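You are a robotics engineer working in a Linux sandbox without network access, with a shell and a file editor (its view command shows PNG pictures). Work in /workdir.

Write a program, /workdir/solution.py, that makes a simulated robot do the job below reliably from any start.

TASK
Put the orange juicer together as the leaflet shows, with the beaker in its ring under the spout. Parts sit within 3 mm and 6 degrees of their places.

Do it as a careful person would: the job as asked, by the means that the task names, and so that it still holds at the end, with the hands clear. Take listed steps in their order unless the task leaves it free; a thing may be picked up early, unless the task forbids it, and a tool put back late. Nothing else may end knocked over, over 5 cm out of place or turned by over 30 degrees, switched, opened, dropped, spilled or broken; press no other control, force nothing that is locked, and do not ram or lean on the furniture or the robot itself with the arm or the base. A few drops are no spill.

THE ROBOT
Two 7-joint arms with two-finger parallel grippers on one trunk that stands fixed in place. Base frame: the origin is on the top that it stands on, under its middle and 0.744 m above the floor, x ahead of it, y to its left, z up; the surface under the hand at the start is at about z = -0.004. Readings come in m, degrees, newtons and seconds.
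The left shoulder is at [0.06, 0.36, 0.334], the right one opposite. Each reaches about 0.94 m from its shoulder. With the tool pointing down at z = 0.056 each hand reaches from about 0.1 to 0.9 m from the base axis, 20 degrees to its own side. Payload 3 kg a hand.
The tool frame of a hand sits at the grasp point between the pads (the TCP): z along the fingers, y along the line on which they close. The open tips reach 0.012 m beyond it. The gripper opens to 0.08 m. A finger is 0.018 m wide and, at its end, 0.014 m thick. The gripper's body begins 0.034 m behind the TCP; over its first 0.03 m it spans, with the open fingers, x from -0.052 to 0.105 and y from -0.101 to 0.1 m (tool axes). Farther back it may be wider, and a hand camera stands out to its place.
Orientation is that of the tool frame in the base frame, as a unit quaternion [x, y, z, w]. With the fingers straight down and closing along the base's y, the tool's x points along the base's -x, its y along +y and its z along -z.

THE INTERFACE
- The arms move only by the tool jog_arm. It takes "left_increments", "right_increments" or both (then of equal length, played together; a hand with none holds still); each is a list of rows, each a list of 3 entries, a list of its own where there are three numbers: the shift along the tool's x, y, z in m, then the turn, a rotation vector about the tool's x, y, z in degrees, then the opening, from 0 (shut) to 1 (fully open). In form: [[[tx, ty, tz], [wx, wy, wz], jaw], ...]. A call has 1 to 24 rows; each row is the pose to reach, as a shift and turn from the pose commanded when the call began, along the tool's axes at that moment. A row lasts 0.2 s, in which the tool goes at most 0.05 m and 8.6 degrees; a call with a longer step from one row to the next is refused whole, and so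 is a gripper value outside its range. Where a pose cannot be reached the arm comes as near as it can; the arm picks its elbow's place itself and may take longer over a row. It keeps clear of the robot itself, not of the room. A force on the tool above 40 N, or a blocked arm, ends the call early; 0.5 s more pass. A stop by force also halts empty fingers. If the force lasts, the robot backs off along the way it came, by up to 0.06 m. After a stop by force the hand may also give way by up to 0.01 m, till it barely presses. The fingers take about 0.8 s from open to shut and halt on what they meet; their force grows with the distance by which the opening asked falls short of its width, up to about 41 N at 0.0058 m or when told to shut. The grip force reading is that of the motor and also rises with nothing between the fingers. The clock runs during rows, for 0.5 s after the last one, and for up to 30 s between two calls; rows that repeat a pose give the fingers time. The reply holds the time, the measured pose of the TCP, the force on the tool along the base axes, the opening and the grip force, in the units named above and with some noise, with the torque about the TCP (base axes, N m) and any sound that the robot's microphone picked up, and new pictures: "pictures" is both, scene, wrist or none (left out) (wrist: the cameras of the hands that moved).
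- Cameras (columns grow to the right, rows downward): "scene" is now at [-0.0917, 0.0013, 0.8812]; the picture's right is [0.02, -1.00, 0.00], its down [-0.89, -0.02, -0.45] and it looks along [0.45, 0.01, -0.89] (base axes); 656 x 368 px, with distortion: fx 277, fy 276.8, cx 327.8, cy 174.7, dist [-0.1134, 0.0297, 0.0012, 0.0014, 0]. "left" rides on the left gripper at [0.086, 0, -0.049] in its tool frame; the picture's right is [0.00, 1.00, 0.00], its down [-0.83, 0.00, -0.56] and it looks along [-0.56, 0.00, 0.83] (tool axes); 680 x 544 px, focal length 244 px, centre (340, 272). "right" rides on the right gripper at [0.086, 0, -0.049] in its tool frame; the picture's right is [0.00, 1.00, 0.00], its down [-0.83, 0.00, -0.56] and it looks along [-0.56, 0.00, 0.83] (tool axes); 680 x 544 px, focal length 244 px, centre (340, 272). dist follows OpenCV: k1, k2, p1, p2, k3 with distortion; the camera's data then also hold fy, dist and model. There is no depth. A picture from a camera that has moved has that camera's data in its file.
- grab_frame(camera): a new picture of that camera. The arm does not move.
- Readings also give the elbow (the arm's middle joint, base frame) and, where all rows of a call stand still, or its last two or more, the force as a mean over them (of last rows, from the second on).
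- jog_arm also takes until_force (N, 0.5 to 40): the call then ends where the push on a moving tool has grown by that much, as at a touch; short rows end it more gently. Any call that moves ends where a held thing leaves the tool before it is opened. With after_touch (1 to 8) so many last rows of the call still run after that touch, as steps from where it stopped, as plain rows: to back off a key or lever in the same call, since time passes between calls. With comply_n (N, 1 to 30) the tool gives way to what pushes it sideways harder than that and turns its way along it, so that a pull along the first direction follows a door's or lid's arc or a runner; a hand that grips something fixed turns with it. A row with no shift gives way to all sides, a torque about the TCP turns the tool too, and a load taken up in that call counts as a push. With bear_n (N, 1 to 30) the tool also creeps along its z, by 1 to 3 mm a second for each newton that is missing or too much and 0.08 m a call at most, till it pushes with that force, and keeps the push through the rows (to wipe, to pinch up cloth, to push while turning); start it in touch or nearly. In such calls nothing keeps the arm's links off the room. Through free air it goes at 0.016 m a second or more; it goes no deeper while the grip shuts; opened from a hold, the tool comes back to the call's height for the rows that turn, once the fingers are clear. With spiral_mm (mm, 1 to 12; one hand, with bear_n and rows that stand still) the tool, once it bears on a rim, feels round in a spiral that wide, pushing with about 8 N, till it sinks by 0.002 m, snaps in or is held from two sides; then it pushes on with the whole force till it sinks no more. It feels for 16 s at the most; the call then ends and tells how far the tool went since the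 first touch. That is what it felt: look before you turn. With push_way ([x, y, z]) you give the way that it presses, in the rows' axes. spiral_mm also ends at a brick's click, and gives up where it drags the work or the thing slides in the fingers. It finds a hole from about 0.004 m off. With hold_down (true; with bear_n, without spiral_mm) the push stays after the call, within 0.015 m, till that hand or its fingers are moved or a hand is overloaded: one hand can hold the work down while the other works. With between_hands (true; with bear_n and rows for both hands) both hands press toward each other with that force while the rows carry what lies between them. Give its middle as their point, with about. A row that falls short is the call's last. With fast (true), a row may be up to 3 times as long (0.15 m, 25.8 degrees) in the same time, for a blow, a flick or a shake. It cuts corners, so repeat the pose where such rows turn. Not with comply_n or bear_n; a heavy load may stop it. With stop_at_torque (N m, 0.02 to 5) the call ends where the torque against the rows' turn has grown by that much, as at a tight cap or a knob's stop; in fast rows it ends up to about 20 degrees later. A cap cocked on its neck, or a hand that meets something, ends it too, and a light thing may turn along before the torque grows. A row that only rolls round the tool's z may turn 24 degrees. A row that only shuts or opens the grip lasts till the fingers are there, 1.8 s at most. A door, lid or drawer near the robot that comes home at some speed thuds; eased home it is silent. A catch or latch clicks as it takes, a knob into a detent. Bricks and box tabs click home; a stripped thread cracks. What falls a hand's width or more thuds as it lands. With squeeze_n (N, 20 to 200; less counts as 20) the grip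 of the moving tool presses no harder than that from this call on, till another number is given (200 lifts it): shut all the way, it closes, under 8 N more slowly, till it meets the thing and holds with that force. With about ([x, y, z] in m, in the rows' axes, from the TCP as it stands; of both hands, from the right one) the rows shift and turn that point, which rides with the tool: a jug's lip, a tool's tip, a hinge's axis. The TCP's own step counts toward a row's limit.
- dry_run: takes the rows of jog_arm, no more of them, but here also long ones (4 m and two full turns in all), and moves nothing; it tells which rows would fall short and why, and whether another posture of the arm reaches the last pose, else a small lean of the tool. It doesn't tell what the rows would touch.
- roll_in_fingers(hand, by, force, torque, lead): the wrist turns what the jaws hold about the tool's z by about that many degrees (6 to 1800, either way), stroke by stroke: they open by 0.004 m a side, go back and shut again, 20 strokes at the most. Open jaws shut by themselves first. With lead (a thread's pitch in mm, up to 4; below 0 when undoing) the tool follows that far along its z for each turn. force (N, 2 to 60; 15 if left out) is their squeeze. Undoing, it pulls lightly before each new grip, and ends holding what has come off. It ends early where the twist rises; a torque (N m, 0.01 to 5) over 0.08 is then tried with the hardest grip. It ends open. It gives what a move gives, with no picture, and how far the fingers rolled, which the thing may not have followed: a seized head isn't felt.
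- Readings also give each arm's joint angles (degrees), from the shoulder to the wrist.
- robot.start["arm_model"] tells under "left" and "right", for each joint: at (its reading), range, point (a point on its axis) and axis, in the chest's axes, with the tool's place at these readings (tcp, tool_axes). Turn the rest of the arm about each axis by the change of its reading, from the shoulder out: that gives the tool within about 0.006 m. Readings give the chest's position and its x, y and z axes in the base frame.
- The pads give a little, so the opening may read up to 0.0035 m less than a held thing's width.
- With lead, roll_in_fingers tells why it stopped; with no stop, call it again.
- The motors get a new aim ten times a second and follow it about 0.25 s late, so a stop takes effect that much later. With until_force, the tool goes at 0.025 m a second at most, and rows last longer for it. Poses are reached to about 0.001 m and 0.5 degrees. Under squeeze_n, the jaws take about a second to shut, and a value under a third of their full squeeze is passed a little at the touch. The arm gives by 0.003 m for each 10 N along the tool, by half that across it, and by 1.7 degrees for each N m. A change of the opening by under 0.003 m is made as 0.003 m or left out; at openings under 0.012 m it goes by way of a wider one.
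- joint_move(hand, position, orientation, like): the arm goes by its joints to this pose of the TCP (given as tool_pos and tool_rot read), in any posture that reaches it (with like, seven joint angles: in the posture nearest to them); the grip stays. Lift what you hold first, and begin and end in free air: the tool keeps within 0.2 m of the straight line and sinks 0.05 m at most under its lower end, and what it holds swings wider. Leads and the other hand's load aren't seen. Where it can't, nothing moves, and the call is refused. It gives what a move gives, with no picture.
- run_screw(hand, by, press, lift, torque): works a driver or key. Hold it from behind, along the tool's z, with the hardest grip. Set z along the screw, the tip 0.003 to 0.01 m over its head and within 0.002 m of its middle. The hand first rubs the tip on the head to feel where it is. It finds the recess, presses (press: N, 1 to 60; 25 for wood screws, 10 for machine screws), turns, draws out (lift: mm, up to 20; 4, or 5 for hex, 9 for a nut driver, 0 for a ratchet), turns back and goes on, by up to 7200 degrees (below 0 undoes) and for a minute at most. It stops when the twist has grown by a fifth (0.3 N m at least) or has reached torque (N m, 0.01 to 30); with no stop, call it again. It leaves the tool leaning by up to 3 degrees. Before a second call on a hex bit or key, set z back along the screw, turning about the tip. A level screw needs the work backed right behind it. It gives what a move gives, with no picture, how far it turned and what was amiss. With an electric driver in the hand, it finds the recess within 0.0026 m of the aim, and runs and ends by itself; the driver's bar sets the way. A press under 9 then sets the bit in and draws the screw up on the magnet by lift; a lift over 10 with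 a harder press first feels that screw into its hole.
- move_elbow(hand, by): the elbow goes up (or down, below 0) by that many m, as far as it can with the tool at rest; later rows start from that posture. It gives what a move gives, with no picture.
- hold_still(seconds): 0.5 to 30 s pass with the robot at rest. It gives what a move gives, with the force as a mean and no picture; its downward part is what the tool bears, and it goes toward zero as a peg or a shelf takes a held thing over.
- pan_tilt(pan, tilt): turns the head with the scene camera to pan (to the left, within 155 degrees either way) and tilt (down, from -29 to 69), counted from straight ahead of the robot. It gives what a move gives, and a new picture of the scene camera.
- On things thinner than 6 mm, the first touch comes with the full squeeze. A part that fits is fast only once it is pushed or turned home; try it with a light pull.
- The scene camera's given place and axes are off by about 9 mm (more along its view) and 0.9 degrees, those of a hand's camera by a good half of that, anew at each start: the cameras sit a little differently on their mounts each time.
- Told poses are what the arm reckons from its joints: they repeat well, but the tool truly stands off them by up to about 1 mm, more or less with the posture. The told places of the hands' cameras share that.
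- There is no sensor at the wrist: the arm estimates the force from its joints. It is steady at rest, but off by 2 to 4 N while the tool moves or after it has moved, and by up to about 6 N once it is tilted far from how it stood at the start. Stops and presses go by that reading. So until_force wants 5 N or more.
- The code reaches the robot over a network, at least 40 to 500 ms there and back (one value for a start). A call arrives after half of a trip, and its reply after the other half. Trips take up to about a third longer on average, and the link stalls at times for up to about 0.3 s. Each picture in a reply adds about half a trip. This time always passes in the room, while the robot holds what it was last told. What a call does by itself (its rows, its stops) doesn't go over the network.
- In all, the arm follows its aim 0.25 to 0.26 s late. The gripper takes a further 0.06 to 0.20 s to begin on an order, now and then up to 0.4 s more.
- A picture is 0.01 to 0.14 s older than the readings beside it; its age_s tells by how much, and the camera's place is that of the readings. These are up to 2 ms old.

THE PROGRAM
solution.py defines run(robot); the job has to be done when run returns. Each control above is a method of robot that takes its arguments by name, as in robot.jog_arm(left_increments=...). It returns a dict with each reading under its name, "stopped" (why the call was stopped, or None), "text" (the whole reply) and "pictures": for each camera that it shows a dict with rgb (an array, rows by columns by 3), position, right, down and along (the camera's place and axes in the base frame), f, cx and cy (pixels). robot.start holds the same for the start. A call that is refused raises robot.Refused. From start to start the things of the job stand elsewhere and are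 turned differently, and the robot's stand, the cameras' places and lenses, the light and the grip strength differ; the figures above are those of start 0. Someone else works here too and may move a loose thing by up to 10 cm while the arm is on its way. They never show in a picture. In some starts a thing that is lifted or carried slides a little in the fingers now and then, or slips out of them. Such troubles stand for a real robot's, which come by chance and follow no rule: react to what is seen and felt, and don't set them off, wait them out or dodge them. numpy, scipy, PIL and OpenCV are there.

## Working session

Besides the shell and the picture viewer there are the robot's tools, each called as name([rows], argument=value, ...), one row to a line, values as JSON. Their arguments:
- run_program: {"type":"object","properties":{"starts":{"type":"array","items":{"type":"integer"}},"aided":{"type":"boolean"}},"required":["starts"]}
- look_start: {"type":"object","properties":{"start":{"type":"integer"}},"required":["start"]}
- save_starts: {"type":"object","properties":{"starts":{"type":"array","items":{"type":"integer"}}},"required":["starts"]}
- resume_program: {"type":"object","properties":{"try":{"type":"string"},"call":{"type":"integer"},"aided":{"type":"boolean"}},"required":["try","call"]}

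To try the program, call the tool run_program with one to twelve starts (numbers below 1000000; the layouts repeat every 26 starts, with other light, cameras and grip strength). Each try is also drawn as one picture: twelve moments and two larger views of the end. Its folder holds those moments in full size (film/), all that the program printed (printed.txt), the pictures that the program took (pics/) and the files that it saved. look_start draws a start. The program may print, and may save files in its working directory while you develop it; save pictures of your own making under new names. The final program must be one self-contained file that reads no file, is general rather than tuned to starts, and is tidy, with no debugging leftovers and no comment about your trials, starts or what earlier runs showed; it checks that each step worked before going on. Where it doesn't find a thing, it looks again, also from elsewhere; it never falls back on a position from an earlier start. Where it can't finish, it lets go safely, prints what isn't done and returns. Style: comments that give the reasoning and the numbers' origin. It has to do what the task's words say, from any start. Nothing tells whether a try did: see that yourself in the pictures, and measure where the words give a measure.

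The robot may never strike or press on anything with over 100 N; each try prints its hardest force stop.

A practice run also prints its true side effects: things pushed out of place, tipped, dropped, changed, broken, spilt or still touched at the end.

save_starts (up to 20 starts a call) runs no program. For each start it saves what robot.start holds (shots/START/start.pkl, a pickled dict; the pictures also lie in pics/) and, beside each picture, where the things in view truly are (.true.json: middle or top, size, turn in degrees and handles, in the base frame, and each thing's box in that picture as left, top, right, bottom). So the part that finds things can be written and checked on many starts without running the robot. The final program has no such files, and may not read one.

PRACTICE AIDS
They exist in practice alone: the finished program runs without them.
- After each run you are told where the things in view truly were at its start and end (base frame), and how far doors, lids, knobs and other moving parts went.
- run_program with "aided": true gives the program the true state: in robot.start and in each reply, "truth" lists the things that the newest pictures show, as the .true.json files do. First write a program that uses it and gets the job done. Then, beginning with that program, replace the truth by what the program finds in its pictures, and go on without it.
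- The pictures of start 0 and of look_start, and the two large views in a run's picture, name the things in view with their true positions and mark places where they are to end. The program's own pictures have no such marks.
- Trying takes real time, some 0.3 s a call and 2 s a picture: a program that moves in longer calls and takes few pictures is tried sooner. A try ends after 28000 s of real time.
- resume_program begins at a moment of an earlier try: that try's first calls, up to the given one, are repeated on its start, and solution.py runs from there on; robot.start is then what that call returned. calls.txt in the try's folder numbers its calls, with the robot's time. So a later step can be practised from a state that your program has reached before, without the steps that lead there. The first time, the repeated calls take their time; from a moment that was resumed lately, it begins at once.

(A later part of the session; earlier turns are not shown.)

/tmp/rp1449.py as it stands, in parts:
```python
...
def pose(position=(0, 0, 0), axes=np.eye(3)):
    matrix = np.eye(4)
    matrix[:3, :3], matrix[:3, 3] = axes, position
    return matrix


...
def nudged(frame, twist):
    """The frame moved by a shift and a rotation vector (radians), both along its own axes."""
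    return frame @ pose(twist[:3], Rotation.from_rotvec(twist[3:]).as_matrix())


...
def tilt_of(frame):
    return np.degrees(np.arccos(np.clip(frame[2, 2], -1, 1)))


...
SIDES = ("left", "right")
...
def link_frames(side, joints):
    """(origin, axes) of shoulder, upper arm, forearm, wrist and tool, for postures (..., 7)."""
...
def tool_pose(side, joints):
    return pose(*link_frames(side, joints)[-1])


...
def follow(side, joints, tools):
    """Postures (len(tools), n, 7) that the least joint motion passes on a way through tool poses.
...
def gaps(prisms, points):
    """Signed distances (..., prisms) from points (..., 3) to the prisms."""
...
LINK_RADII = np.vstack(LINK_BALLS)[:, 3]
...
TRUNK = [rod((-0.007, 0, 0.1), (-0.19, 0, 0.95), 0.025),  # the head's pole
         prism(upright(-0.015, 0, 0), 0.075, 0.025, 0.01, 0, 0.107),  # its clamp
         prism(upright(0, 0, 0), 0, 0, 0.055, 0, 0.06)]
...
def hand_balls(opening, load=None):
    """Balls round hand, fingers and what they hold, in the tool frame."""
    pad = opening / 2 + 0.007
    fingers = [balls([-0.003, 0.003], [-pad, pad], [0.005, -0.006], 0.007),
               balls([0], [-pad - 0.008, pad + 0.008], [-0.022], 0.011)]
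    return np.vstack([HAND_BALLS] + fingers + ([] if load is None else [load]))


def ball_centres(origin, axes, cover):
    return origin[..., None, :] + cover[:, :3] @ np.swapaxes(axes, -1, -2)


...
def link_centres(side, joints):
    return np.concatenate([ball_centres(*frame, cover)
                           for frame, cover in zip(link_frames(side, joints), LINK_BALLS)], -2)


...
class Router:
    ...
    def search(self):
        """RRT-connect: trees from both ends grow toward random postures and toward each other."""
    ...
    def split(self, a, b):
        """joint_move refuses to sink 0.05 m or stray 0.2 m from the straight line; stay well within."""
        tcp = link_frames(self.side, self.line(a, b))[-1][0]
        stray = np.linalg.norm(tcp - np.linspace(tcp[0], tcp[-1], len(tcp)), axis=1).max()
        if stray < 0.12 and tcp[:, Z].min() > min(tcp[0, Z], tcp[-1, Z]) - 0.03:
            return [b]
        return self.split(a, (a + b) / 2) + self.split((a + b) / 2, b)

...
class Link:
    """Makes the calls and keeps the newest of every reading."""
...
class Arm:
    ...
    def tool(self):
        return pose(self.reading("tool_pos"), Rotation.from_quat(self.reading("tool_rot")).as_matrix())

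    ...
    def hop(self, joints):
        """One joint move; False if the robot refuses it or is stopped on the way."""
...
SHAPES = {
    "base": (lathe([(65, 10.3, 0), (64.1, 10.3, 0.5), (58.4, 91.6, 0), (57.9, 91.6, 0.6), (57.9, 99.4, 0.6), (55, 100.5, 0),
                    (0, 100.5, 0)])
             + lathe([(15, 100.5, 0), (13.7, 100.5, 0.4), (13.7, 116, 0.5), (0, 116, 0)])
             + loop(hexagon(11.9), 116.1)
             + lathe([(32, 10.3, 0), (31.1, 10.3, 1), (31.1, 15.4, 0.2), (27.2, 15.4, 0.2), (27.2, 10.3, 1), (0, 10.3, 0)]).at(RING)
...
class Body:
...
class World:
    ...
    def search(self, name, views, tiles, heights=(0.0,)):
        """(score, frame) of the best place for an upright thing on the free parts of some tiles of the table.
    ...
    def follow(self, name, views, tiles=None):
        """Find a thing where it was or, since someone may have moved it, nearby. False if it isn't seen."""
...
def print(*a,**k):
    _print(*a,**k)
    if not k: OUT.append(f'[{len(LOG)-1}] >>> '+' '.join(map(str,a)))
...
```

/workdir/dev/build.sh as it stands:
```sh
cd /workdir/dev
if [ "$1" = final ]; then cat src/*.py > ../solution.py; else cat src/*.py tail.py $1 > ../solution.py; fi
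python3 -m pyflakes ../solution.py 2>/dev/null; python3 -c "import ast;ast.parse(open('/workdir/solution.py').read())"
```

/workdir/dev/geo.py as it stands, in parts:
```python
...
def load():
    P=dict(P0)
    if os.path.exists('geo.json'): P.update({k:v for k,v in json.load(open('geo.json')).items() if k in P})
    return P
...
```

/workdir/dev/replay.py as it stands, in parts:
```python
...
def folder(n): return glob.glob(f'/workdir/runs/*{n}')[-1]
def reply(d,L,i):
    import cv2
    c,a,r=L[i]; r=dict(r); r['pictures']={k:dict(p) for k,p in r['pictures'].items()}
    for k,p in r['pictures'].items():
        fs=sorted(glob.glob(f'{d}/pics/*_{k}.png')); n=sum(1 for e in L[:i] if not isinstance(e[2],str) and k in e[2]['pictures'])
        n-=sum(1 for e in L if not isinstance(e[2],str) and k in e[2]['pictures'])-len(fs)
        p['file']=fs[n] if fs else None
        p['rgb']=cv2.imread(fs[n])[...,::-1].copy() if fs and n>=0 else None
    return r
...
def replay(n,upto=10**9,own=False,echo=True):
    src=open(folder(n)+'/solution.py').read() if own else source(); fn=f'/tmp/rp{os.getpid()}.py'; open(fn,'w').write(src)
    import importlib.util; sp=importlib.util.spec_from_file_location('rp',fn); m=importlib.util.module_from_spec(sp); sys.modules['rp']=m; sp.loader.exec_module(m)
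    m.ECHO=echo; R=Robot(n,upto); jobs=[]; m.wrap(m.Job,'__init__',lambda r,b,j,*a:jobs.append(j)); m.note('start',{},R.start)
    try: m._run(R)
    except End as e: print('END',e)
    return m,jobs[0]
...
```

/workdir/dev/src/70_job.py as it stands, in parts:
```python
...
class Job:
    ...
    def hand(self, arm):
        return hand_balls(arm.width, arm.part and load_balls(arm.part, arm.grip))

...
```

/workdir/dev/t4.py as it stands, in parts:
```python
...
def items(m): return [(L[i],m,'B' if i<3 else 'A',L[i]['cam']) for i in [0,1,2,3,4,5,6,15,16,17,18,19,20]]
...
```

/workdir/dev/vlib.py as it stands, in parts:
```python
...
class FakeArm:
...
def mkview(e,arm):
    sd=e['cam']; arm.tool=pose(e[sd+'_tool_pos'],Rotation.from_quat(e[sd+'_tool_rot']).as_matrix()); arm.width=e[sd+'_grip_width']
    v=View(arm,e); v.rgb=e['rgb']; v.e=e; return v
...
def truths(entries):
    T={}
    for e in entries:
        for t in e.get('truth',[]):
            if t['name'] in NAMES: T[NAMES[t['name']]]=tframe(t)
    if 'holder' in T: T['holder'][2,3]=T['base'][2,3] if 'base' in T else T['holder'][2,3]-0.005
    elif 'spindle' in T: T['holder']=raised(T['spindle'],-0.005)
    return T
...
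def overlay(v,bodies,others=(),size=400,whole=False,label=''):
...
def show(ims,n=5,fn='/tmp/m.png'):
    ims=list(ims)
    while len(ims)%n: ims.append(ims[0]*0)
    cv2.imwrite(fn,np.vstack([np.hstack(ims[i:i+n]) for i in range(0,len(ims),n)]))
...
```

```bash
cd /workdir/dev; cat > c1.py <<'E'
import glob,pickle,re,sys
exec(''.join(open(f).read() for f in sorted(glob.glob('src/*.py'))))
np.set_printoptions(precision=0,suppress=True,linewidth=200)
NM=['pole','clamp','foot','Lcol','Lbase','Lplate','Rcol','Rbase','Rplate']
def clear(side,Q,oq,w):
    Q=np.atleast_2d(Q); hand=hand_balls(w); C=np.hstack([link_centres(side,Q),ball_centres(*link_frames(side,Q)[-1],hand)]); R=np.r_[LINK_RADII,hand[:,3]]
    g=gaps(TRUNK,C[:,8:])-R[8:,None]; i=np.unravel_index(g.argmin(),g.shape); out=f'trunk {g.min()*1000:.0f} ball {i[1]+8} {NM[i[2]]}'
    O=link_centres([s for s in SIDES if s!=side][0],np.array(oq)); g=np.linalg.norm(C[:,:,None]-O,axis=3)-R[:,None]-LINK_RADII; i=np.unravel_index(g.argmin(),g.shape); out+=f' | other {g.min()*1000:.0f} {i[1]}-{i[2]}'
    g=np.linalg.norm(C[:,16:,None]-C[:,None,:8],axis=3)-R[16:,None]-LINK_RADII[:8]; i=np.unravel_index(g.argmin(),g.shape); out+=f' | own {g.min()*1000:.0f} {i[1]+16}-{i[2]}'
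    g=np.linalg.norm(C[:,25:,None]-C[:,None,13:19],axis=3)-R[25:,None]-LINK_RADII[13:19]; i=np.unravel_index(g.argmin(),g.shape); out+=f' | fore {g.min()*1000:.0f} {i[1]+25}-{i[2]+13}'
    return out
if __name__=='__main__':
  for d in sorted(glob.glob(f'../runs/{sys.argv[1]}*')):
    L=pickle.load(open(d+'/log.pkl','rb')); R={}; seen=set()
    for i,(c,a,r) in enumerate(L):
        if isinstance(r,str):
            s=a['hand']; o=[x for x in SIDES if x!=s][0]; q0=np.array(R[s+'_joint angles']); key=tuple(np.round(a['position'],1))
            if key in seen: continue
            seen.add(key); Q=np.linspace(q0,a['like'],40); p=link_frames(s,Q)[-1][0]
            print(d[-2:],i,s[0],R[s+'_grip_width'],q0,np.array(a['like']),clear(s,Q,R[o+'_joint angles'],R[s+'_grip_width']),f'stray {np.linalg.norm(p-np.linspace(p[0],p[-1],40),axis=1).max():.2f}'); continue
        if c=='dry_run' and 'short' in r['text']:
            s=list(a)[0].split('_')[0]; o=[x for x in SIDES if x!=s][0]; q0=np.array(R[s+'_joint angles']); key=tuple(q0.round(-1))
            if key in seen: continue
            seen.add(key); m=re.search(r'\(row (\d+): (.*?); short by ([\d.]+)',r['text']); row=np.array(a[s+'_increments'][int(m[1])-1][0]); row*=1-float(m[3])/np.linalg.norm(row)
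            q=follow(s,q0[None],[tool_pose(s,q0)@pose(row)])[0]; print(d[-2:],i,s[0],'DRY',m[2][-22:],q[0],clear(s,q,R[o+'_joint angles'],R[s+'_grip_width']))
        R.update(r)
E
python3 c1.py 019
```

```text
55 73 r DRY  meet the robot's body [ 76.  25.   4. 124.  -4.  15.   1.] trunk 19 ball 37 Lcol | other 55 25-4 | own 211 16-7 | fore 116 26-18
55 224 r DRY  meet the robot's body [ 86.  26.  -5. 131.   1.  -5.   4.] trunk 21 ball 37 Lcol | other 80 25-4 | own 200 16-7 | fore 111 26-18
56 158 r 0.0304 [ -29.   -1.   57.  151.  109.  -12. -109.] [ 46.   6.   6. 129.  -1.  45. -66.] trunk 189 ball 8 Rcol | other 260 21-6 | own 150 22-3 | fore 101 25-18 stray 0.11
56 298 r 0.0598 [  32.  -32.    7.  155.   -4.   48. -140.] [ 84.  26.   3. 123.  -3.  31. -56.] trunk 4 ball 29 Lbase | other 28 22-3 | own 140 16-7 | fore 105 28-18 stray 0.08
57 268 l DRY  meet the robot's body [  76.   43.    0.  100.   -0.   36. -119.] trunk 21 ball 37 Rbase | other 58 22-3 | own 254 16-7 | fore 104 27-18
58 140 l 0.0039 [  29.   -2.  -76.  152. -124.  -20.   70.] [ 34. -25. -58. 150. -70.   8. -56.] trunk 171 ball 8 Lcol | other 484 0-0 | own 108 22-3 | fore 95 28-18 stray 0.03
58 141 l 0.0039 [  29.   -2.  -76.  152. -124.  -20.   70.] [ 41. -26. -40. 153. -64.   5. -21.] trunk 170 ball 8 Lcol | other 484 0-0 | own 108 22-3 | fore 95 28-18 stray 0.05
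58 142 l 0.0039 [  29.   -2.  -76.  152. -124.  -20.   70.] [ 38. -26. -28. 153. -64.  15. -27.] trunk 170 ball 8 Lcol | other 484 0-0 | own 108 22-3 | fore 96 28-18 stray 0.06
58 143 l 0.0039 [  29.   -2.  -76.  152. -124.  -20.   70.] [  30.  -15.  -48.  152. -102.    2.   26.] trunk 177 ball 22 Lcol | other 484 0-0 | own 108 22-3 | fore 97 28-18 stray 0.02
58 146 l 0.0039 [   6.   -9.  -44.  144. -155.  -25.  108.] [  2. -29. -35. 142. -59.  11.  96.] trunk 166 ball 8 Lcol | other 476 0-0 | own 149 22-3 | fore 92 25-18 stray 0.07
58 147 l 0.0039 [   6.   -9.  -44.  144. -155.  -25.  108.] [ 13.  -3. -12. 139. -86. -14. 103.] trunk 185 ball 26 Lcol | other 476 0-0 | own 149 22-3 | fore 92 25-18 stray 0.03
58 244 r 0.0304 [ 106.  -17.  -50.  156. -130.  -10.    5.] [ 56.   4.   7. 132.  -1.  44. -67.] trunk 103 ball 25 pole | other 201 21-6 | own 71 17-0 | fore 103 28-18 stray 0.11
58 311 r 0.0309 [  34.   -4.    9.  139.  165.  -21. -185.] [ -13.   11.   66.  152.  155.  -25. -194.] trunk 96 ball 46 Rbase | other 371 19-3 | own 86 23-3 | fore 91 27-18 stray 0.02
58 312 r 0.0309 [  34.   -4.    9.  139.  165.  -21. -185.] [  -3.   12.   66.  152.  154.  -26. -184.] trunk 90 ball 55 Rbase | other 320 19-3 | own 90 23-3 | fore 94 27-18 stray 0.02
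59 121 l 0.0038 [   6.  -20.  -44.  148. -138.  -11.   96.] [ 24. -15.  -4. 149. -20.  28.  43.] trunk 177 ball 8 Lcol | other 477 0-0 | own 142 22-3 | fore 105 28-18 stray 0.10
59 123 l 0.0038 [   6.  -20.  -44.  148. -138.  -11.   96.] [ 26. -14.   3. 149. -17.  34.  30.] trunk 177 ball 8 Lcol | other 462 22-8 | own 142 22-3 | fore 105 28-18 stray 0.12
59 124 l 0.0038 [   6.  -20.  -44.  148. -138.  -11.   96.] [ 20. -17.  -9. 148. -49.  16.  51.] trunk 177 ball 8 Lcol | other 477 0-0 | own 142 22-3 | fore 104 28-18 stray 0.06
59 132 l 0.0038 [ -25.  -20.  -15.  144. -134.  -22.   98.] [ 33. -12.  -7. 142. -50.  10.  11.] trunk 177 ball 8 Lcol | other 444 22-8 | own 187 22-5 | fore 96 25-18 stray 0.08
59 134 l 0.0038 [ -25.  -20.  -15.  144. -134.  -22.   98.] [ 17. -10.  -7. 133. -65.  13.  16.] trunk 177 ball 8 Lcol | other 477 0-0 | own 187 22-5 | fore 96 25-18 stray 0.06
59 135 l 0.0038 [ -25.  -20.  -15.  144. -134.  -22.   98.] [ 37.  -5.  -9. 133. -90.  10.  13.] trunk 177 ball 8 Lcol | other 411 22-8 | own 187 22-5 | fore 96 25-18 stray 0.08
59 136 l 0.0038 [ -25.  -20.  -15.  144. -134.  -22.   98.] [  5.  -9.  -9. 135. -80.  -4.  27.] trunk 177 ball 8 Lcol | other 477 0-0 | own 187 22-5 | fore 96 25-18 stray 0.03
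59 137 l 0.0038 [ -25.  -20.  -15.  144. -134.  -22.   98.] [ 33. -10.  -9. 140. -78. -10.  46.] trunk 177 ball 8 Lcol | other 406 47-6 | own 187 22-5 | fore 96 25-18 stray 0.07
59 146 l 0.0038 [ -25.  -20.  -15.  144. -134.  -22.   98.] [ 20.  -9.  -4. 136. -87.  -5. -24.] trunk 177 ball 8 Lcol | other 477 0-0 | own 187 22-5 | fore 95 28-18 stray 0.06
61 79 r DRY  meet the robot's body [ 73.  39.   4. 101.  41.  23. 105.] trunk 22 ball 21 Lcol | other 33 21-2 | own 272 16-7 | fore 108 27-18
61 308 r 0.0308 [100.  -5. -54. 134. -87. -17.  -4.] [ 64.  12.   7. 123.  -2.  46.  59.] trunk 96 ball 46 Lcol | other 108 46-4 | own 154 16-7 | fore 100 28-18 stray 0.09
61 313 r 0.0308 [  88.   -4.  -38.  117. -133.  -22.   48.] [ 52.   4.   1. 155.  -0.  21.  54.] trunk 130 ball 55 clamp | other 193 37-5 | own 144 16-7 | fore 92 26-18 stray 0.11
62 151 l 0.0554 [58. 40. 12. 65. -3. 64. 16.] [74. 53.  1. 73. -1. 54. 15.] trunk 28 ball 38 Rbase | other 41 22-3 | own 282 16-7 | fore 113 28-18 stray 0.01
64 168 r 0.031 [-82.  10.  67. 161. 149. -18. -20.] [ -42.  -25.   53.  157.   77.    0. -121.] trunk 37 ball 29 Rbase | other 424 12-8 | own 44 22-3 | fore 95 28-18 stray 0.08
64 171 r 0.031 [-33. -11.  37. 141. 114.  -7. -48.] [   6.  -10.   18.  145.   58.   17. -117.] trunk 186 ball 8 Rcol | other 476 17-8 | own 200 16-7 | fore 99 28-18 stray 0.04
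```

```bash
cd /workdir/dev; cat > c2.py <<'E'
from c1 import *
from scipy.spatial.transform import Slerp
rows=[]
for d in sorted(glob.glob(f'../runs/{sys.argv[1]}*')):
    L=pickle.load(open(d+'/log.pkl','rb')); R={}
    for i,(c,a,r) in enumerate(L):
        if c=='joint_move':
            s=a['hand']; q0=np.array(R[s+'_joint angles']); Q=np.linspace(q0,a['like'],40); p,ax=link_frames(s,Q)[-1]; t=np.degrees(np.arccos(np.clip(-ax[:,2,2],-1,1)))
            held=R[s+'_grasp_force']>15; ok=not isinstance(r,str)
            if t.max()>22 and held or (t.max()-max(t[0],t[-1])>45): rows.append((held,round(t.max()-max(t[0],t[-1])),round(t[0]),round(t.max()),round(t[-1]),'ok' if ok else 'REFUSED',R[s+'_grip_width'],d[-2:],i,round((p[:,2].min()-min(p[0,2],p[-1,2]))*1000),int(np.abs(np.array(r[s+'_joint angles'])-a['like']).max()) if ok else '',round(r['time']-R['time'],1) if ok else '',int(np.abs(q0-a['like']).max())))
        if not isinstance(r,str): R.update(r)
for r in sorted(rows): print(*r)
E
python3 c2.py 019
```

```text
True 0 0 25 25 ok 0.0039 58 139 0 0 3.2 35
True 0 0 26 26 ok 0.0309 58 305 0 9 2.2 17
True 0 0 28 28 ok 0.0304 56 157 0 5 2.5 39
True 0 0 35 35 ok 0.0304 58 243 0 5 2.6 28
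True 0 0 42 42 REFUSED 0.031 64 168 0   101
True 0 0 44 44 ok 0.0038 59 120 0 2 2.7 35
True 0 0 46 46 ok 0.031 64 170 0 2 6.1 51
True 0 0 51 51 REFUSED 0.031 64 169 0   52
True 0 0 54 54 ok 0.0308 61 307 0 3 3.1 67
True 0 17 28 28 ok 0.012 61 168 0 0 2.4 34
True 0 22 37 37 ok 0.0304 58 369 0 0 1.9 47
True 0 25 39 39 REFUSED 0.0039 58 143 0   43
True 0 25 39 39 REFUSED 0.0039 58 144 0   72
True 0 25 42 41 REFUSED 0.0039 58 140 0   125
True 0 25 43 43 REFUSED 0.0039 58 142 0   96
True 0 25 45 45 REFUSED 0.0039 58 141 0   90
True 0 25 47 47 REFUSED 0.0039 58 147 0   69
True 0 25 51 51 ok 0.0039 58 148 0 3 4.3 34
True 0 26 26 0 REFUSED 0.0309 58 311 0   57
True 0 26 26 0 REFUSED 0.0309 58 312 0   57
True 0 26 26 0 ok 0.0309 58 313 0 2 4.2 53
True 0 28 28 16 ok 0.0304 56 163 0 9 3.1 17
True 0 28 28 17 ok 0.012 61 167 0 1 2.2 52
True 0 35 35 0 ok 0.0304 58 249 0 0 3.7 51
True 0 37 37 0 ok 0.0304 58 370 0 1 2.9 84
True 0 43 48 48 REFUSED 0.0038 59 145 0   114
True 0 43 51 50 REFUSED 0.0038 59 133 0   52
True 0 43 52 52 REFUSED 0.0038 59 137 0   58
True 0 43 52 52 REFUSED 0.0038 59 143 0   83
True 0 43 53 52 REFUSED 0.0038 59 140 0   73
True 0 43 53 53 REFUSED 0.0038 59 146 0   121
True 0 43 54 54 REFUSED 0.0038 59 136 0   70
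True 0 46 46 21 ok 0.031 64 190 0 1 3.3 69
True 0 54 54 0 REFUSED 0.0308 61 308 0   85
True 0 54 54 0 REFUSED 0.0308 61 309 0   85
True 0 54 54 0 REFUSED 0.0308 61 310 0   85
True 0 54 54 0 REFUSED 0.0308 61 311 0   92
True 0 57 57 20 ok 0.0039 58 150 0 4 2.2 59
True 1 43 52 51 REFUSED 0.0038 59 138 0   92
True 1 43 53 52 REFUSED 0.0038 59 135 0   84
True 1 43 53 52 REFUSED 0.0038 59 139 0   201
True 1 46 47 37 REFUSED 0.031 64 171 0   69
True 1 46 47 37 REFUSED 0.031 64 172 0   68
True 1 46 47 37 REFUSED 0.031 64 173 0   68
True 1 46 47 37 REFUSED 0.031 64 174 0   72
True 1 46 47 37 REFUSED 0.031 64 175 0   72
True 1 46 47 37 REFUSED 0.031 64 176 0   72
True 1 46 47 37 REFUSED 0.031 64 177 0   72
True 1 46 47 37 REFUSED 0.031 64 178 0   72
True 1 46 47 37 REFUSED 0.031 64 179 0   65
True 1 46 47 37 REFUSED 0.031 64 180 0   65
True 1 46 47 37 REFUSED 0.031 64 181 0   65
True 1 46 47 37 REFUSED 0.031 64 182 0   65
True 1 46 47 37 REFUSED 0.031 64 183 0   65
True 1 46 47 37 REFUSED 0.031 64 184 0   60
True 1 46 47 37 REFUSED 0.031 64 185 0   60
True 1 46 47 37 REFUSED 0.031 64 186 0   60
True 1 46 47 37 REFUSED 0.031 64 187 0   60
True 1 46 47 37 REFUSED 0.031 64 188 0   60
True 1 51 58 57 ok 0.0039 58 149 0 6 2.1 34
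True 2 25 57 55 REFUSED 0.0039 58 146 0   96
True 2 53 55 0 REFUSED 0.0308 61 313 0   133
True 2 53 55 0 REFUSED 0.0308 61 314 0   132
True 2 53 55 0 REFUSED 0.0308 61 315 0   133
True 2 53 55 0 REFUSED 0.0308 61 316 0   132
True 4 43 48 40 REFUSED 0.0038 59 127 0   67
True 4 43 48 40 REFUSED 0.0038 59 128 0   67
True 4 43 48 40 REFUSED 0.0038 59 129 0   67
True 4 43 48 40 REFUSED 0.0038 59 130 0   67
True 4 43 48 40 REFUSED 0.0038 59 131 0   67
True 4 43 50 46 REFUSED 0.0038 59 142 0   170
True 4 43 56 52 REFUSED 0.0038 59 134 0   81
True 5 35 40 0 REFUSED 0.0304 58 244 0   128
True 5 35 40 0 REFUSED 0.0304 58 245 0   128
True 5 35 40 0 REFUSED 0.0304 58 246 0   128
True 5 35 40 0 REFUSED 0.0304 58 247 0   128
True 5 43 48 16 REFUSED 0.0038 59 123 0   121
True 5 43 48 21 REFUSED 0.0038 59 121 0   117
True 5 43 48 31 REFUSED 0.0038 59 125 0   113
True 5 43 49 27 REFUSED 0.0038 59 122 0   119
True 5 43 49 38 REFUSED 0.0038 59 124 0   88
True 5 43 49 45 REFUSED 0.0038 59 144 0   156
True 6 28 34 0 REFUSED 0.0304 56 158 0   110
True 6 28 34 0 REFUSED 0.0304 56 159 0   110
True 6 28 34 0 REFUSED 0.0304 56 160 0   110
True 6 28 34 0 REFUSED 0.0304 56 161 0   110
True 8 43 51 42 REFUSED 0.0038 59 141 0   194
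True 9 43 52 43 REFUSED 0.0038 59 132 0   86
True 12 26 39 0 REFUSED 0.0309 58 306 0   138
True 12 26 39 0 REFUSED 0.0309 58 307 0   138
True 12 26 39 0 REFUSED 0.0309 58 308 0   138
True 12 26 39 0 REFUSED 0.0309 58 309 0   138
```

```bash
cd /workdir/dev; cat > c3.py <<'E'
from c1 import *
from scipy.spatial.transform import Slerp
rows=[]
ang=lambda a,b:np.degrees(np.arccos(np.clip((a*b).sum(-1),-1,1)))
for d in sorted(glob.glob(f'../runs/{sys.argv[1]}*')):
    L=pickle.load(open(d+'/log.pkl','rb')); R={}
    for i,(c,a,r) in enumerate(L):
        if c=='joint_move':
            s=a['hand']; q0=np.array(R[s+'_joint angles']); Q=np.linspace(q0,a['like'],40); p,ax=link_frames(s,Q)[-1]; g=ax[:,2]
            held=R[s+'_grasp_force']>15; ok=not isinstance(r,str); S=Slerp([0,1],Rotation.from_matrix(ax[[0,-1]]))(np.linspace(0,1,40))
            rows.append(dict(held=held,ok=ok,g0=ang(g,g[0]).max(),g01=ang(g[-1],g[0]),over=ang(g,g[0]).max()-ang(g[-1],g[0]),gmin=np.minimum(ang(g,g[0]),ang(g,g[-1])).max(),gs=ang(g,S.as_matrix()[:,2]).max(),sl=np.degrees((S.inv()*Rotation.from_matrix(ax)).magnitude().max()),
               **{f'd{k+1}':abs(Q[0,k]-Q[-1,k]) for k in range(7)},q6=Q[:,5].min(),dsum=np.abs(Q[0]-Q[-1]).sum(),d16=np.abs(Q[0]-Q[-1])[:6].max(),zs=ang(ax[:,:,2],S.as_matrix()[:,:,2]).max()))
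        if not isinstance(r,str): R.update(r)
for k in rows[0]:
    print(k,*[np.percentile([r[k]*1. for r in rows if r['ok']==ok and r['held']==h],[0,10,50,90,97,100]) for h,ok in((0,1),(1,1),(1,0))])
E
python3 c3.py 019
```

```text
held [0. 0. 0. 0. 0. 0.] [1. 1. 1. 1. 1. 1.] [1. 1. 1. 1. 1. 1.]
ok [1. 1. 1. 1. 1. 1.] [1. 1. 1. 1. 1. 1.] [0. 0. 0. 0. 0. 0.]
g0 [ 0.  1.  4. 11. 25. 58.] [ 0.  0.  5. 25. 40. 54.] [ 6. 23. 32. 60. 78. 96.]
g01 [ 0.  0.  3. 11. 25. 58.] [ 0.  0.  5. 25. 40. 54.] [ 6. 23. 32. 60. 78. 96.]
over [ 0.  0.  0.  3.  3. 14.] [0. 0. 0. 0. 1. 6.] [0. 0. 0. 0. 0. 8.]
gmin [ 0.  1.  3.  6. 15. 30.] [ 0.  0.  3. 13. 20. 28.] [ 5. 13. 18. 38. 49. 65.]
gs [ 0.  0.  2.  3.  6. 38.] [ 0.  0.  0.  3.  8. 16.] [ 1.  2.  7. 23. 26. 88.]
sl [  0.   0.   2.   3.   7. 179.] [  0.   0.   0.   3.   9. 176.] [  2.   3.   7.  25.  28. 177.]
d1 [  0.   4.  42.  80.  81. 142.] [ 0.  3. 11. 33. 51. 70.] [ 1. 15. 38. 58. 74. 75.]
d2 [ 0.  2. 12. 18. 40. 76.] [ 0.  2.  8. 25. 36. 47.] [ 0.  0.  8. 21. 24. 35.]
d3 [  0.   1.   4.  12.  27. 143.] [ 0.  1.  5. 22. 32. 53.] [ 5.  7. 21. 56. 60. 60.]
d4 [  0.   2.   8.  13.  27. 100.] [ 0.  1.  6. 22. 30. 48.] [ 0.  1.  4. 23. 38. 38.]
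d5 [  0.   0.   4.  14.  40. 126.] [ 0.  0.  2. 20. 46. 85.] [ 10.  45.  62. 132. 138. 138.]
d6 [ 0.  0.  4. 16. 27. 67.] [ 0.  1.  6. 21. 31. 36.] [ 4. 18. 25. 57. 63. 63.]
d7 [  0.   2.  59.  85.  99. 262.] [  0.   2.  15.  75. 150. 242.] [  1.   9.  65. 101. 168. 201.]
q6 [-26.  34.  56.  64.  68.  88.] [-28. -18.  33.  48.  55.  57.] [-26. -22. -17.  -7.  -7.  -7.]
dsum [ 11.  73. 128. 184. 261. 629.] [ 12.  29.  81. 180. 213. 312.] [130. 167. 224. 376. 405. 435.]
d16 [  1.  13.  45.  80.  81. 143.] [ 3.  7. 21. 48. 59. 85.] [ 27.  53.  63. 132. 138. 138.]
zs [ 0.  0.  2.  3.  6. 25.] [0. 0. 0. 2. 5. 9.] [ 1.  3.  7. 24. 26. 28.]
```

```bash
cd /workdir/dev; cat > e1.py <<'E'
def run(robot):
    robot.start.update(robot.hold_still(seconds=0.5)); a=Arm(Link(robot),'left'); A=np.array([9.,14.4,-59.2,151.8,-147.9,-23.9,91]); q0=a.joints; print(q0)
    for goal in (np.array([24.,-15,-4,149,-20,28,43]),q0):
      for n in range(14):
        for f in (1,.8,.6,.45,.3,.2,.1,.05):
            q=a.joints; t=a.link.readings['time']; T=a.tool
            if a.hop(q+f*(goal-q)):
                print(f,a.joints,'tilt',round(180-tilt_of(a.tool)),'dg',np.degrees(np.arccos(T[2,:3]@a.tool[2,:3])).round(),round(a.link.readings['time']-t,1),[l for l in a.link.readings['text'].split('\n') if not l.startswith(('left','right','chest','head','time','truth'))]); break
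        if f in(1,.05): break
E
sh build.sh e1.py; sed -n 119,122p ../runs/019_start59/calls.txt
```

```text
119 200.8 s grab_frame
120 203.4 s joint_move
121 206.2 s jog_arm
```

resume_program(try="019_start59", call=120)

```text
start 59: the program ran to its end; ended at 214 s after 10 calls; force stops 0; side effects: oj bowl is still touched; picture: runs/020_start59/film.png
truly, at the start (base frame, m): juicer base middle [0.339, 0.055, 0.049], turned -124.0 degrees; juice beaker middle [0.424, 0.234, 0.029], turned 167.0 degrees; drive spindle middle [0.16, 0.192, 0.031], turned -106.0 degrees; juicer bowl middle [0.234, 0.473, 0.014], turned -115.0 degrees; pulp strainer middle [0.297, -0.3, -0.001], turned 36.0 degrees; lemon cone middle [0.124, 0.081, 0.013], turned 82.0 degrees; orange cone middle [0.162, -0.015, 0.018], turned 73.0 degrees; dust cover middle [0.575, -0.166, 0.035], turned -180.0 degrees; leaflet middle [0.58, 0.35, 0.124], turned -89.0 degrees
truly, at the end (base frame, m): juicer base middle [0.339, 0.055, 0.049], turned -124.0 degrees; juice beaker middle [0.282, 0.093, 0.039], turned -8.0 degrees; drive spindle middle [0.372, 0.033, 0.126], turned -124.0 degrees; juicer bowl middle [0.445, 0.465, 0.249], turned -102.0 degrees; pulp strainer middle [0.297, -0.3, -0.001], turned 36.0 degrees; lemon cone middle [0.124, 0.081, 0.013], turned 82.0 degrees; orange cone middle [0.162, -0.015, 0.018], turned 73.0 degrees; dust cover middle [0.575, -0.166, 0.035], turned -180.0 degrees; leaflet middle [0.58, 0.35, 0.124], turned -89.0 degrees
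[   5.6  -20.   -43.9  148.2 -138.4  -10.8   96.4]
0.3 [  11.4  -18.6  -32.   148.3 -103.6    1.    81. ] tilt 48 dg 6.0 1.9 []
1 [ 23.9 -15.   -3.8 149.  -20.3  28.2  43.4] tilt 21 dg 28.0 2.8 []
0.8 [  12.4  -20.   -39.   149.1 -112.7   -1.6   83. ] tilt 48 dg 28.0 3.1 []
1 [   5.   -20.1  -44.1  148.9 -135.3  -10.8   92.7] tilt 43 dg 5.0 1.4 []
```

```bash
cd /workdir/runs; tail -7 019_start63/dev.txt | cut -c1-200; grep -B5 "arrive: None" 019_start58/dev.txt 019_start61/dev.txt -h | cut -c1-200; grep -h -B1 -A2 "spiral" 019*/dev.txt | grep -v STOPPED | cut -c1-220; grep -h "lower" 019*/dev.txt | awk '{$1="";print}' | cut -d']' -f1 | tr -d '\n' | sed 's/ lower //g' | cut -c1-1500
```

```text
[73] PLAN spindle 2 [(1.3, 'right', 0), (2.5, 'left', 0)] cpu 0 t 146.20
[83]    follow spindle 1 True [0.3, 0.62, 0.17, 0.14] moved 188.5 err [145.8 120.2  -5.4] yaw -26.1
[84] PLAN spindle 2 [(1.5, 'right', 0), (2.5, 'left', 0)] cpu 0 t 169.70
[90]    follow spindle 1 True [0.03, 0.42, 0.2, 0.32] moved 171.6 err [293.9  33.6  -5.4] yaw -15.7
[91] PLAN spindle 0 [] cpu 0 t 177.10
[91] >>> Not done: no hand reaches the spindle.
[91] END cpu 40.19
[378]    lower [-0.2  0.7  0.3] F [-0.5 -0.2  0.9]
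[383]    follow base 1 True [0.69, 0.68, 0.29, 0.07] moved 0.1 err [ 0.   0.4 -0.1] yaw -0.0
[383] PLAN lemon cone 1 [(2.8, 'right', 0)] cpu 0 t 647.20
[389]    follow lemon cone 1 True [0.74] moved 0.9 err [-1.   0.2 -0.1]
[392]    follow lemon cone 1 True [0.72] moved 0.2 err [-1.1  0.4 -0.1]
[393] >>> Trying again: the right hand did not arrive: None.
--
[151]    follow spindle 8 True [0.6, 0.52, 0.3, 0.34] moved 0.2 err [ 1.1 -0.6  0.3] yaw 2.6
[151] PLAN spindle 3 [(5.1, 'right', 28), (5.6, 'right', 15)] cpu 0 t 285.90
[156]    follow spindle 1 True [0.4, 0.33, 0.25, 0.37] moved 0.6 err [0.4 0.  0.3] yaw 7.2
[159]    follow spindle 1 True [0.42, 0.38, 0.35, 0.31] moved 1.3 err [-0.4  1.   0.3] yaw 1.7
[162]    follow spindle 1 True [0.61, 0.43, 0.32, 0.43] moved 0.3 err [-0.4  0.6  0.3] yaw 0.1
[165] >>> Trying again: the right hand did not arrive: None.
[124] spiral ['the right tool went since the first touch: [-0.0021, -0.0008, -0.0001]', 'stopped in row 10 (right hand): it sank and bears again, or is held from two sides; the commanded pose is now the measured one']
[125]    lower [-0.9  1.   2.1] F [ 0.1 -0.2  0.7]
[128]    lower [-1.1  1.1  5.5] F [ 0.3  1.8 -0.6]
[129] spiral ['the right tool went since the first touch: [-0.0003, 0.0008, -0.0035]', 'stopped in row 10 (right hand): it sank and bears again, or is held from two sides; the commanded pose is now the measured one']
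[130]    lower [-1.6  0.6  2. ] F [-1.  -1.8  1.5]
[135]    follow base 1 True [0.73] moved 0.6 err [ 0.5 -0.4  0.7] yaw -0.4
--
[283] spiral ['the right tool went since the first touch: [-0.0027, 0.0018, -0.0021]', 'stopped in row 10 (right hand): it sank and bears again, or is held from two sides; the commanded pose is now the measured one']
[284]    lower [-0.2  1.8  1.9] F [-0.9 -1.9 -0.5]
[289]    follow base 1 True [0.62, 0.62, 0.2, 0.17] moved 1.6 err [-0.7  1.   0.3] yaw 0.6
--
[95]    lower [ 0.4  0.1 16.4] F [ 1.6 -0.8  1.1]
[96] spiral ['the right tool went since the first touch: [-0.0018, 0.0013, -0.001]']
[97]    lower [-1.8  1.7 15.6] F [-0.3 -0.5  1.3]
[100]    lower [-1.4  1.7 14.9] F [ 0.6 -1.2  0.1]
[101] spiral ['the right tool went since the first touch: [0.0025, -0.0023, -0.0164]', 'stopped in row 10 (right hand): it sank and bears again, or is held from two sides; the commanded pose is now the measured one']
[102]    lower [ 0.5 -0.7 -1.4] F [ 0.5 -1.   1. ]
[107]    follow base 1 True [0.7, 0.7, 0.32, 0.2] moved 0.2 err [0.3 0.3 0.8] yaw 0.2
--
[299] spiral ['the right tool went since the first touch: [0.0005, 0.0011, -0.0006]', 'stopped in row 10 (right hand): it sank and bears again, or is held from two sides; the commanded pose is now the measured one']
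[300]    lower [ 1.7  1.  -0.5] F [-0.9 -1.9  2.3]
[305]    follow base 1 True [0.71] moved 0.2 err [ 0.  -0.8  0.8] yaw 0.1
[-0. 0.7 -0. [ 0.6 -0. -0.6[0.2 0.4 0.5[ 0. -0.4 -0.5[-181.5 -205.5 -121.1[ 0.1 -0.2 0.8[ 0.3 -1. -1.1[0. 0.2 2.6[-0.9 1. 2.1[-1.1 1.1 5.5[-1.6 0.6 2. [-0.3 0.2 -0.7[ 0. -0. -0.[ 0.7 0.9 28.8[ 0.8 0.6 29.1[ 0.7 0.3 28.5[ 0.6 0.9 28.7[ 0.5 0.2 27.5[ 0.5 0.7 28.4[-0.1 0.3 0.2[ 0.4 -0.7 -0.5[0.3 0.3 0.7[ 0.4 0.4 -0.8[ 0.7 -0.7 0.1[334. -69.2 -99.8[-0.4 0.1 -0.1[ -87.8 -248.1 -121.8[ -87.2 -248.2 -121.5[-0.2 0.7 0.3[ 0.5 0.8 28. [ 0.3 0.3 28.2[ 0.5 0.3 27.4[ 0.5 0.3 27.8[ 0.5 -0.1 -0.8[ 0.6 1.1 -0.3[ 0.1 -0.2 0.4[1.2 0.9 0.8[0. 0.1 0.3[-282.9 -11.5 -10.6[-282.7 -11.2 -9.9[-282.6 -11.4 -10.1[-281.7 -11.2 -10. [-281.4 -11.4 -10.2[-282.4 -11.9 -9.9[-281.9 -11.1 -10.1[-282.4 -11.3 -9.8[-0.8 0.3 -0.3[ 86.5 -171.7 -100.6[ 0.4 -0.2 0.5[0.7 0.1 7.4[-0.2 1.8 1.9[ 0. -0.2 -0.8[0.8 0. 0.4[0.6 0.4 0.2[-0.1 -0.2 -0.7[-0.6 0.8 -0.5[ 0.4 0.1 16.4[-1.8 1.7 15.6[-1.4 1.7 14.9[ 0.5 -0.7 -1.4[-0.3 -1.2 -0.2[ -70.4 300. -121.6[0.5 0.4 0.2[ 0.9 -1.1 28.5[ 1.1 -0.7 28.5[ 1.2 -0.6 27.9[ 1.2 -0.5 28.6[ 1.3 -0.2 8.7[ 1.7 1. -0.5[ 0.3 0.5 -0.2[ 0. 0.2 -0.2
```

```bash
cd /workdir/runs; cat > ../dev/anom.py <<'E'
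import glob,re,sys,numpy as np
num=lambda s:[float(x) for x in re.findall(r'-?\d+\.?\d*(?:e[-+]\d+)?',s)]
for d in sorted(glob.glob(f'/workdir/runs/{sys.argv[1]}*')):
    cur=''
    for l in open(d+'/dev.txt'):
        if 'PLAN' in l: cur=l.split()[2]
        m=re.search(r'err \[(.*?)\]',l); bad=False
        if m and ('follow' in l or 'grip' in l):
            e=np.abs(num(m[1])); bad=e.max()>float(sys.argv[2]); y=re.search(r'yaw (\S+)',l); bad|=bool(y) and abs(float(y[1]))>(12 if 'follow spindle' in l else 2.5)
            t=re.search(r'tilt (\S+)/(\S+)',l); bad|=bool(t) and abs(float(t[1])-float(t[2]))>2
        m=re.search(r'change \[(.*?)\]',l)
        if m: bad|=np.abs(num(m[1])).max()>2.2
        m=re.search(r'moved (\S+)',l)
        if m and 'follow' in l: bad|=float(m[1])>6 or 'False' in l
        if bad: print(d.split('start')[1],cur[:5],re.sub(' +',' ',l.strip())[:170])
E
python3 ../dev/anom.py 019 3
```

```text
53 beake [52] grip 0.57 0.69 change [-0.5 -0.3 2.3 0.6 0.1 0. ] w 56.70 err [-1.1 -0.5 0. ] tilt 0.3/0
53 beake [95] follow beaker 8 False [0.28, 0.17, 0.14, 0.13] moved 0.0 err [ 3.4 -0.5 -10. ]
53 beake [153] follow beaker 16 False [0.18, 0.12, 0.11, 0.11] moved 0.0 err [ 3.4 -0.5 -10. ]
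53 beake [235] follow beaker 24 False [0.25, 0.1, 0.11, 0.1] moved 0.0 err [ 3.4 -0.5 -10. ]
54 beake [88] follow beaker 8 False [0.17, 0.31, 0.14, 0.3] moved 0.0 err [ 8.7 -1.5 2.7] tilt 0.0/13
54 beake [146] follow beaker 16 False [0.17, 0.3, 0.13, 0.11] moved 0.0 err [ 8.7 -1.5 2.7] tilt 0.0/13
54 beake [228] follow beaker 24 False [0.16, 0.3, 0.29, 0.12] moved 0.0 err [ 8.7 -1.5 2.7] tilt 0.0/13
55 spind [107] follow bowl 8 True [0.15, 0.77, 0.77, 0.77] moved 33.2 err [ 1.5 -0.2 0.4] yaw -0.6
57 spind [83] follow spindle 1 False [0.22, 0.12, 0.27, 0.25] moved 0.0 err [1.4 0.3 0.7] yaw -29.6
57 spind [118] grip 0.50 0.50 change [ 2.2 -0.1 -1.6 0.2 -3.5 -0. ] w 12.00 err [ 2.1 -1.4 3.1] yaw -0.3 tilt 3.7/1
57 spind [121] grip 0.51 0.47 change [-0. 0.2 0.5 -0. 1.9 0. ] w 12.00 err [-0.8 1.5 2.9] yaw -0.4 tilt 1.8/4
57 orang [299] follow cover 1 False [0.26, 0.29, 0.1, 0.28] moved 0.0 err [-0.2 2.3 0.7]
58 beake [50] follow beaker 1 True [0.04, 0.7, 0.22, 0.17] moved 74.9 err [ 0.7 -0.4 -0.1]
59 bowl [111] follow bowl 1 True [0.71] moved 0.4 err [0.4 0.7 0.3] yaw -2.7
61 beake [41] follow beaker 1 True [-0.01, 0.54, 0.13, 0.14] moved 74.1 err [-0.6 -0.8 0.3]
61 spind [210] follow spindle 1 False [0.26, 0.25, 0.06, 0.22] moved 0.0 err [ 0.6 -0.4 0.3] yaw 0.3
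63 spind [83] follow spindle 1 True [0.3, 0.62, 0.17, 0.14] moved 188.5 err [145.8 120.2 -5.4] yaw -26.1
63 spind [90] follow spindle 1 True [0.03, 0.42, 0.2, 0.32] moved 171.6 err [293.9 33.6 -5.4] yaw -15.7
64 spind [90] grip 0.39 0.41 change [ 0.5 0.4 -0.6 -0.4 -10.1 0. ] w 11.90 err [-8. -3.4 2.4] yaw 0.3 tilt 10.1/2
64 spind [93] grip 0.60 0.53 change [-0.9 -0.2 0.3 -0.4 -0.6 -0.1] w 11.90 err [-3.7 -1.8 1.1] yaw -0.2 tilt 0.5/12
```

```bash
cd /workdir/dev; cat > rl.py <<'E'
# views and truths of a try, with the mounts that it printed
from vlib import *
import replay,re
class Try:
    def __init__(s,n):
        s.d=replay.folder(n); s.L=pickle.load(open(s.d+'/log.pkl','rb')); s.txt=open(s.d+'/dev.txt').read(); s.A={k:FakeArm(k) for k in SIDES}; s.n=n
        for k,m in zip(SIDES,re.findall(r'array\(\[(.*?)\]\)',s.txt)[:2]):
            t=np.array([float(x) for x in m.split(',')]); s.A[k].mount=nudged(np.eye(4),np.r_[t[:3]/1000,np.radians(t[3:])])
    def readings(s,i):
        R={}
        for c,a,r in s.L[:i+1]:
            if not isinstance(r,str): R.update(r)
        return R
    def truth(s,i):
        return truths([r for c,a,r in s.L[:i+1] if not isinstance(r,str)])
    def view(s,i):
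        cam=s.L[i][1]['camera']; e={**s.readings(i),**replay.reply(s.d,s.L,i)['pictures'][cam],'cam':cam}; v=mkview(e,s.A[cam]); v.i=i; return v
    def find(s,pat): return [int(m[1]) for m in re.finditer(r'\[(\d+)\].*'+pat,s.txt)]
    def grips(s,name):
        out=[]; cur=''
        for l in s.txt.split('\n'):
            if ' PLAN ' in l: cur=l
            if '  grip ' in l and 'PLAN '+name in cur: out.append(int(l[1:l.index(']')]))
        return out
E
cat > v8.py <<'E'
from rl import *
ims=[]
for n,ii in (('019_start57',(83,118)),('019_start61',(156,210)),('019_start63',(83,)),('019_start64',(86,90,93)),('018_start0',(75,81,86,90))):
    t=Try(n)
    for i in ii:
        T=t.truth(i); B={k:Body(SHAPES[k],f) for k,f in T.items()}; v=t.view(i); ims.append(overlay(v,[B['spindle']],B.values(),370,label=f'{n[-2:]} {i}'))
show(ims,4)
E
python3 v8.py
```

```text
(no output)
```

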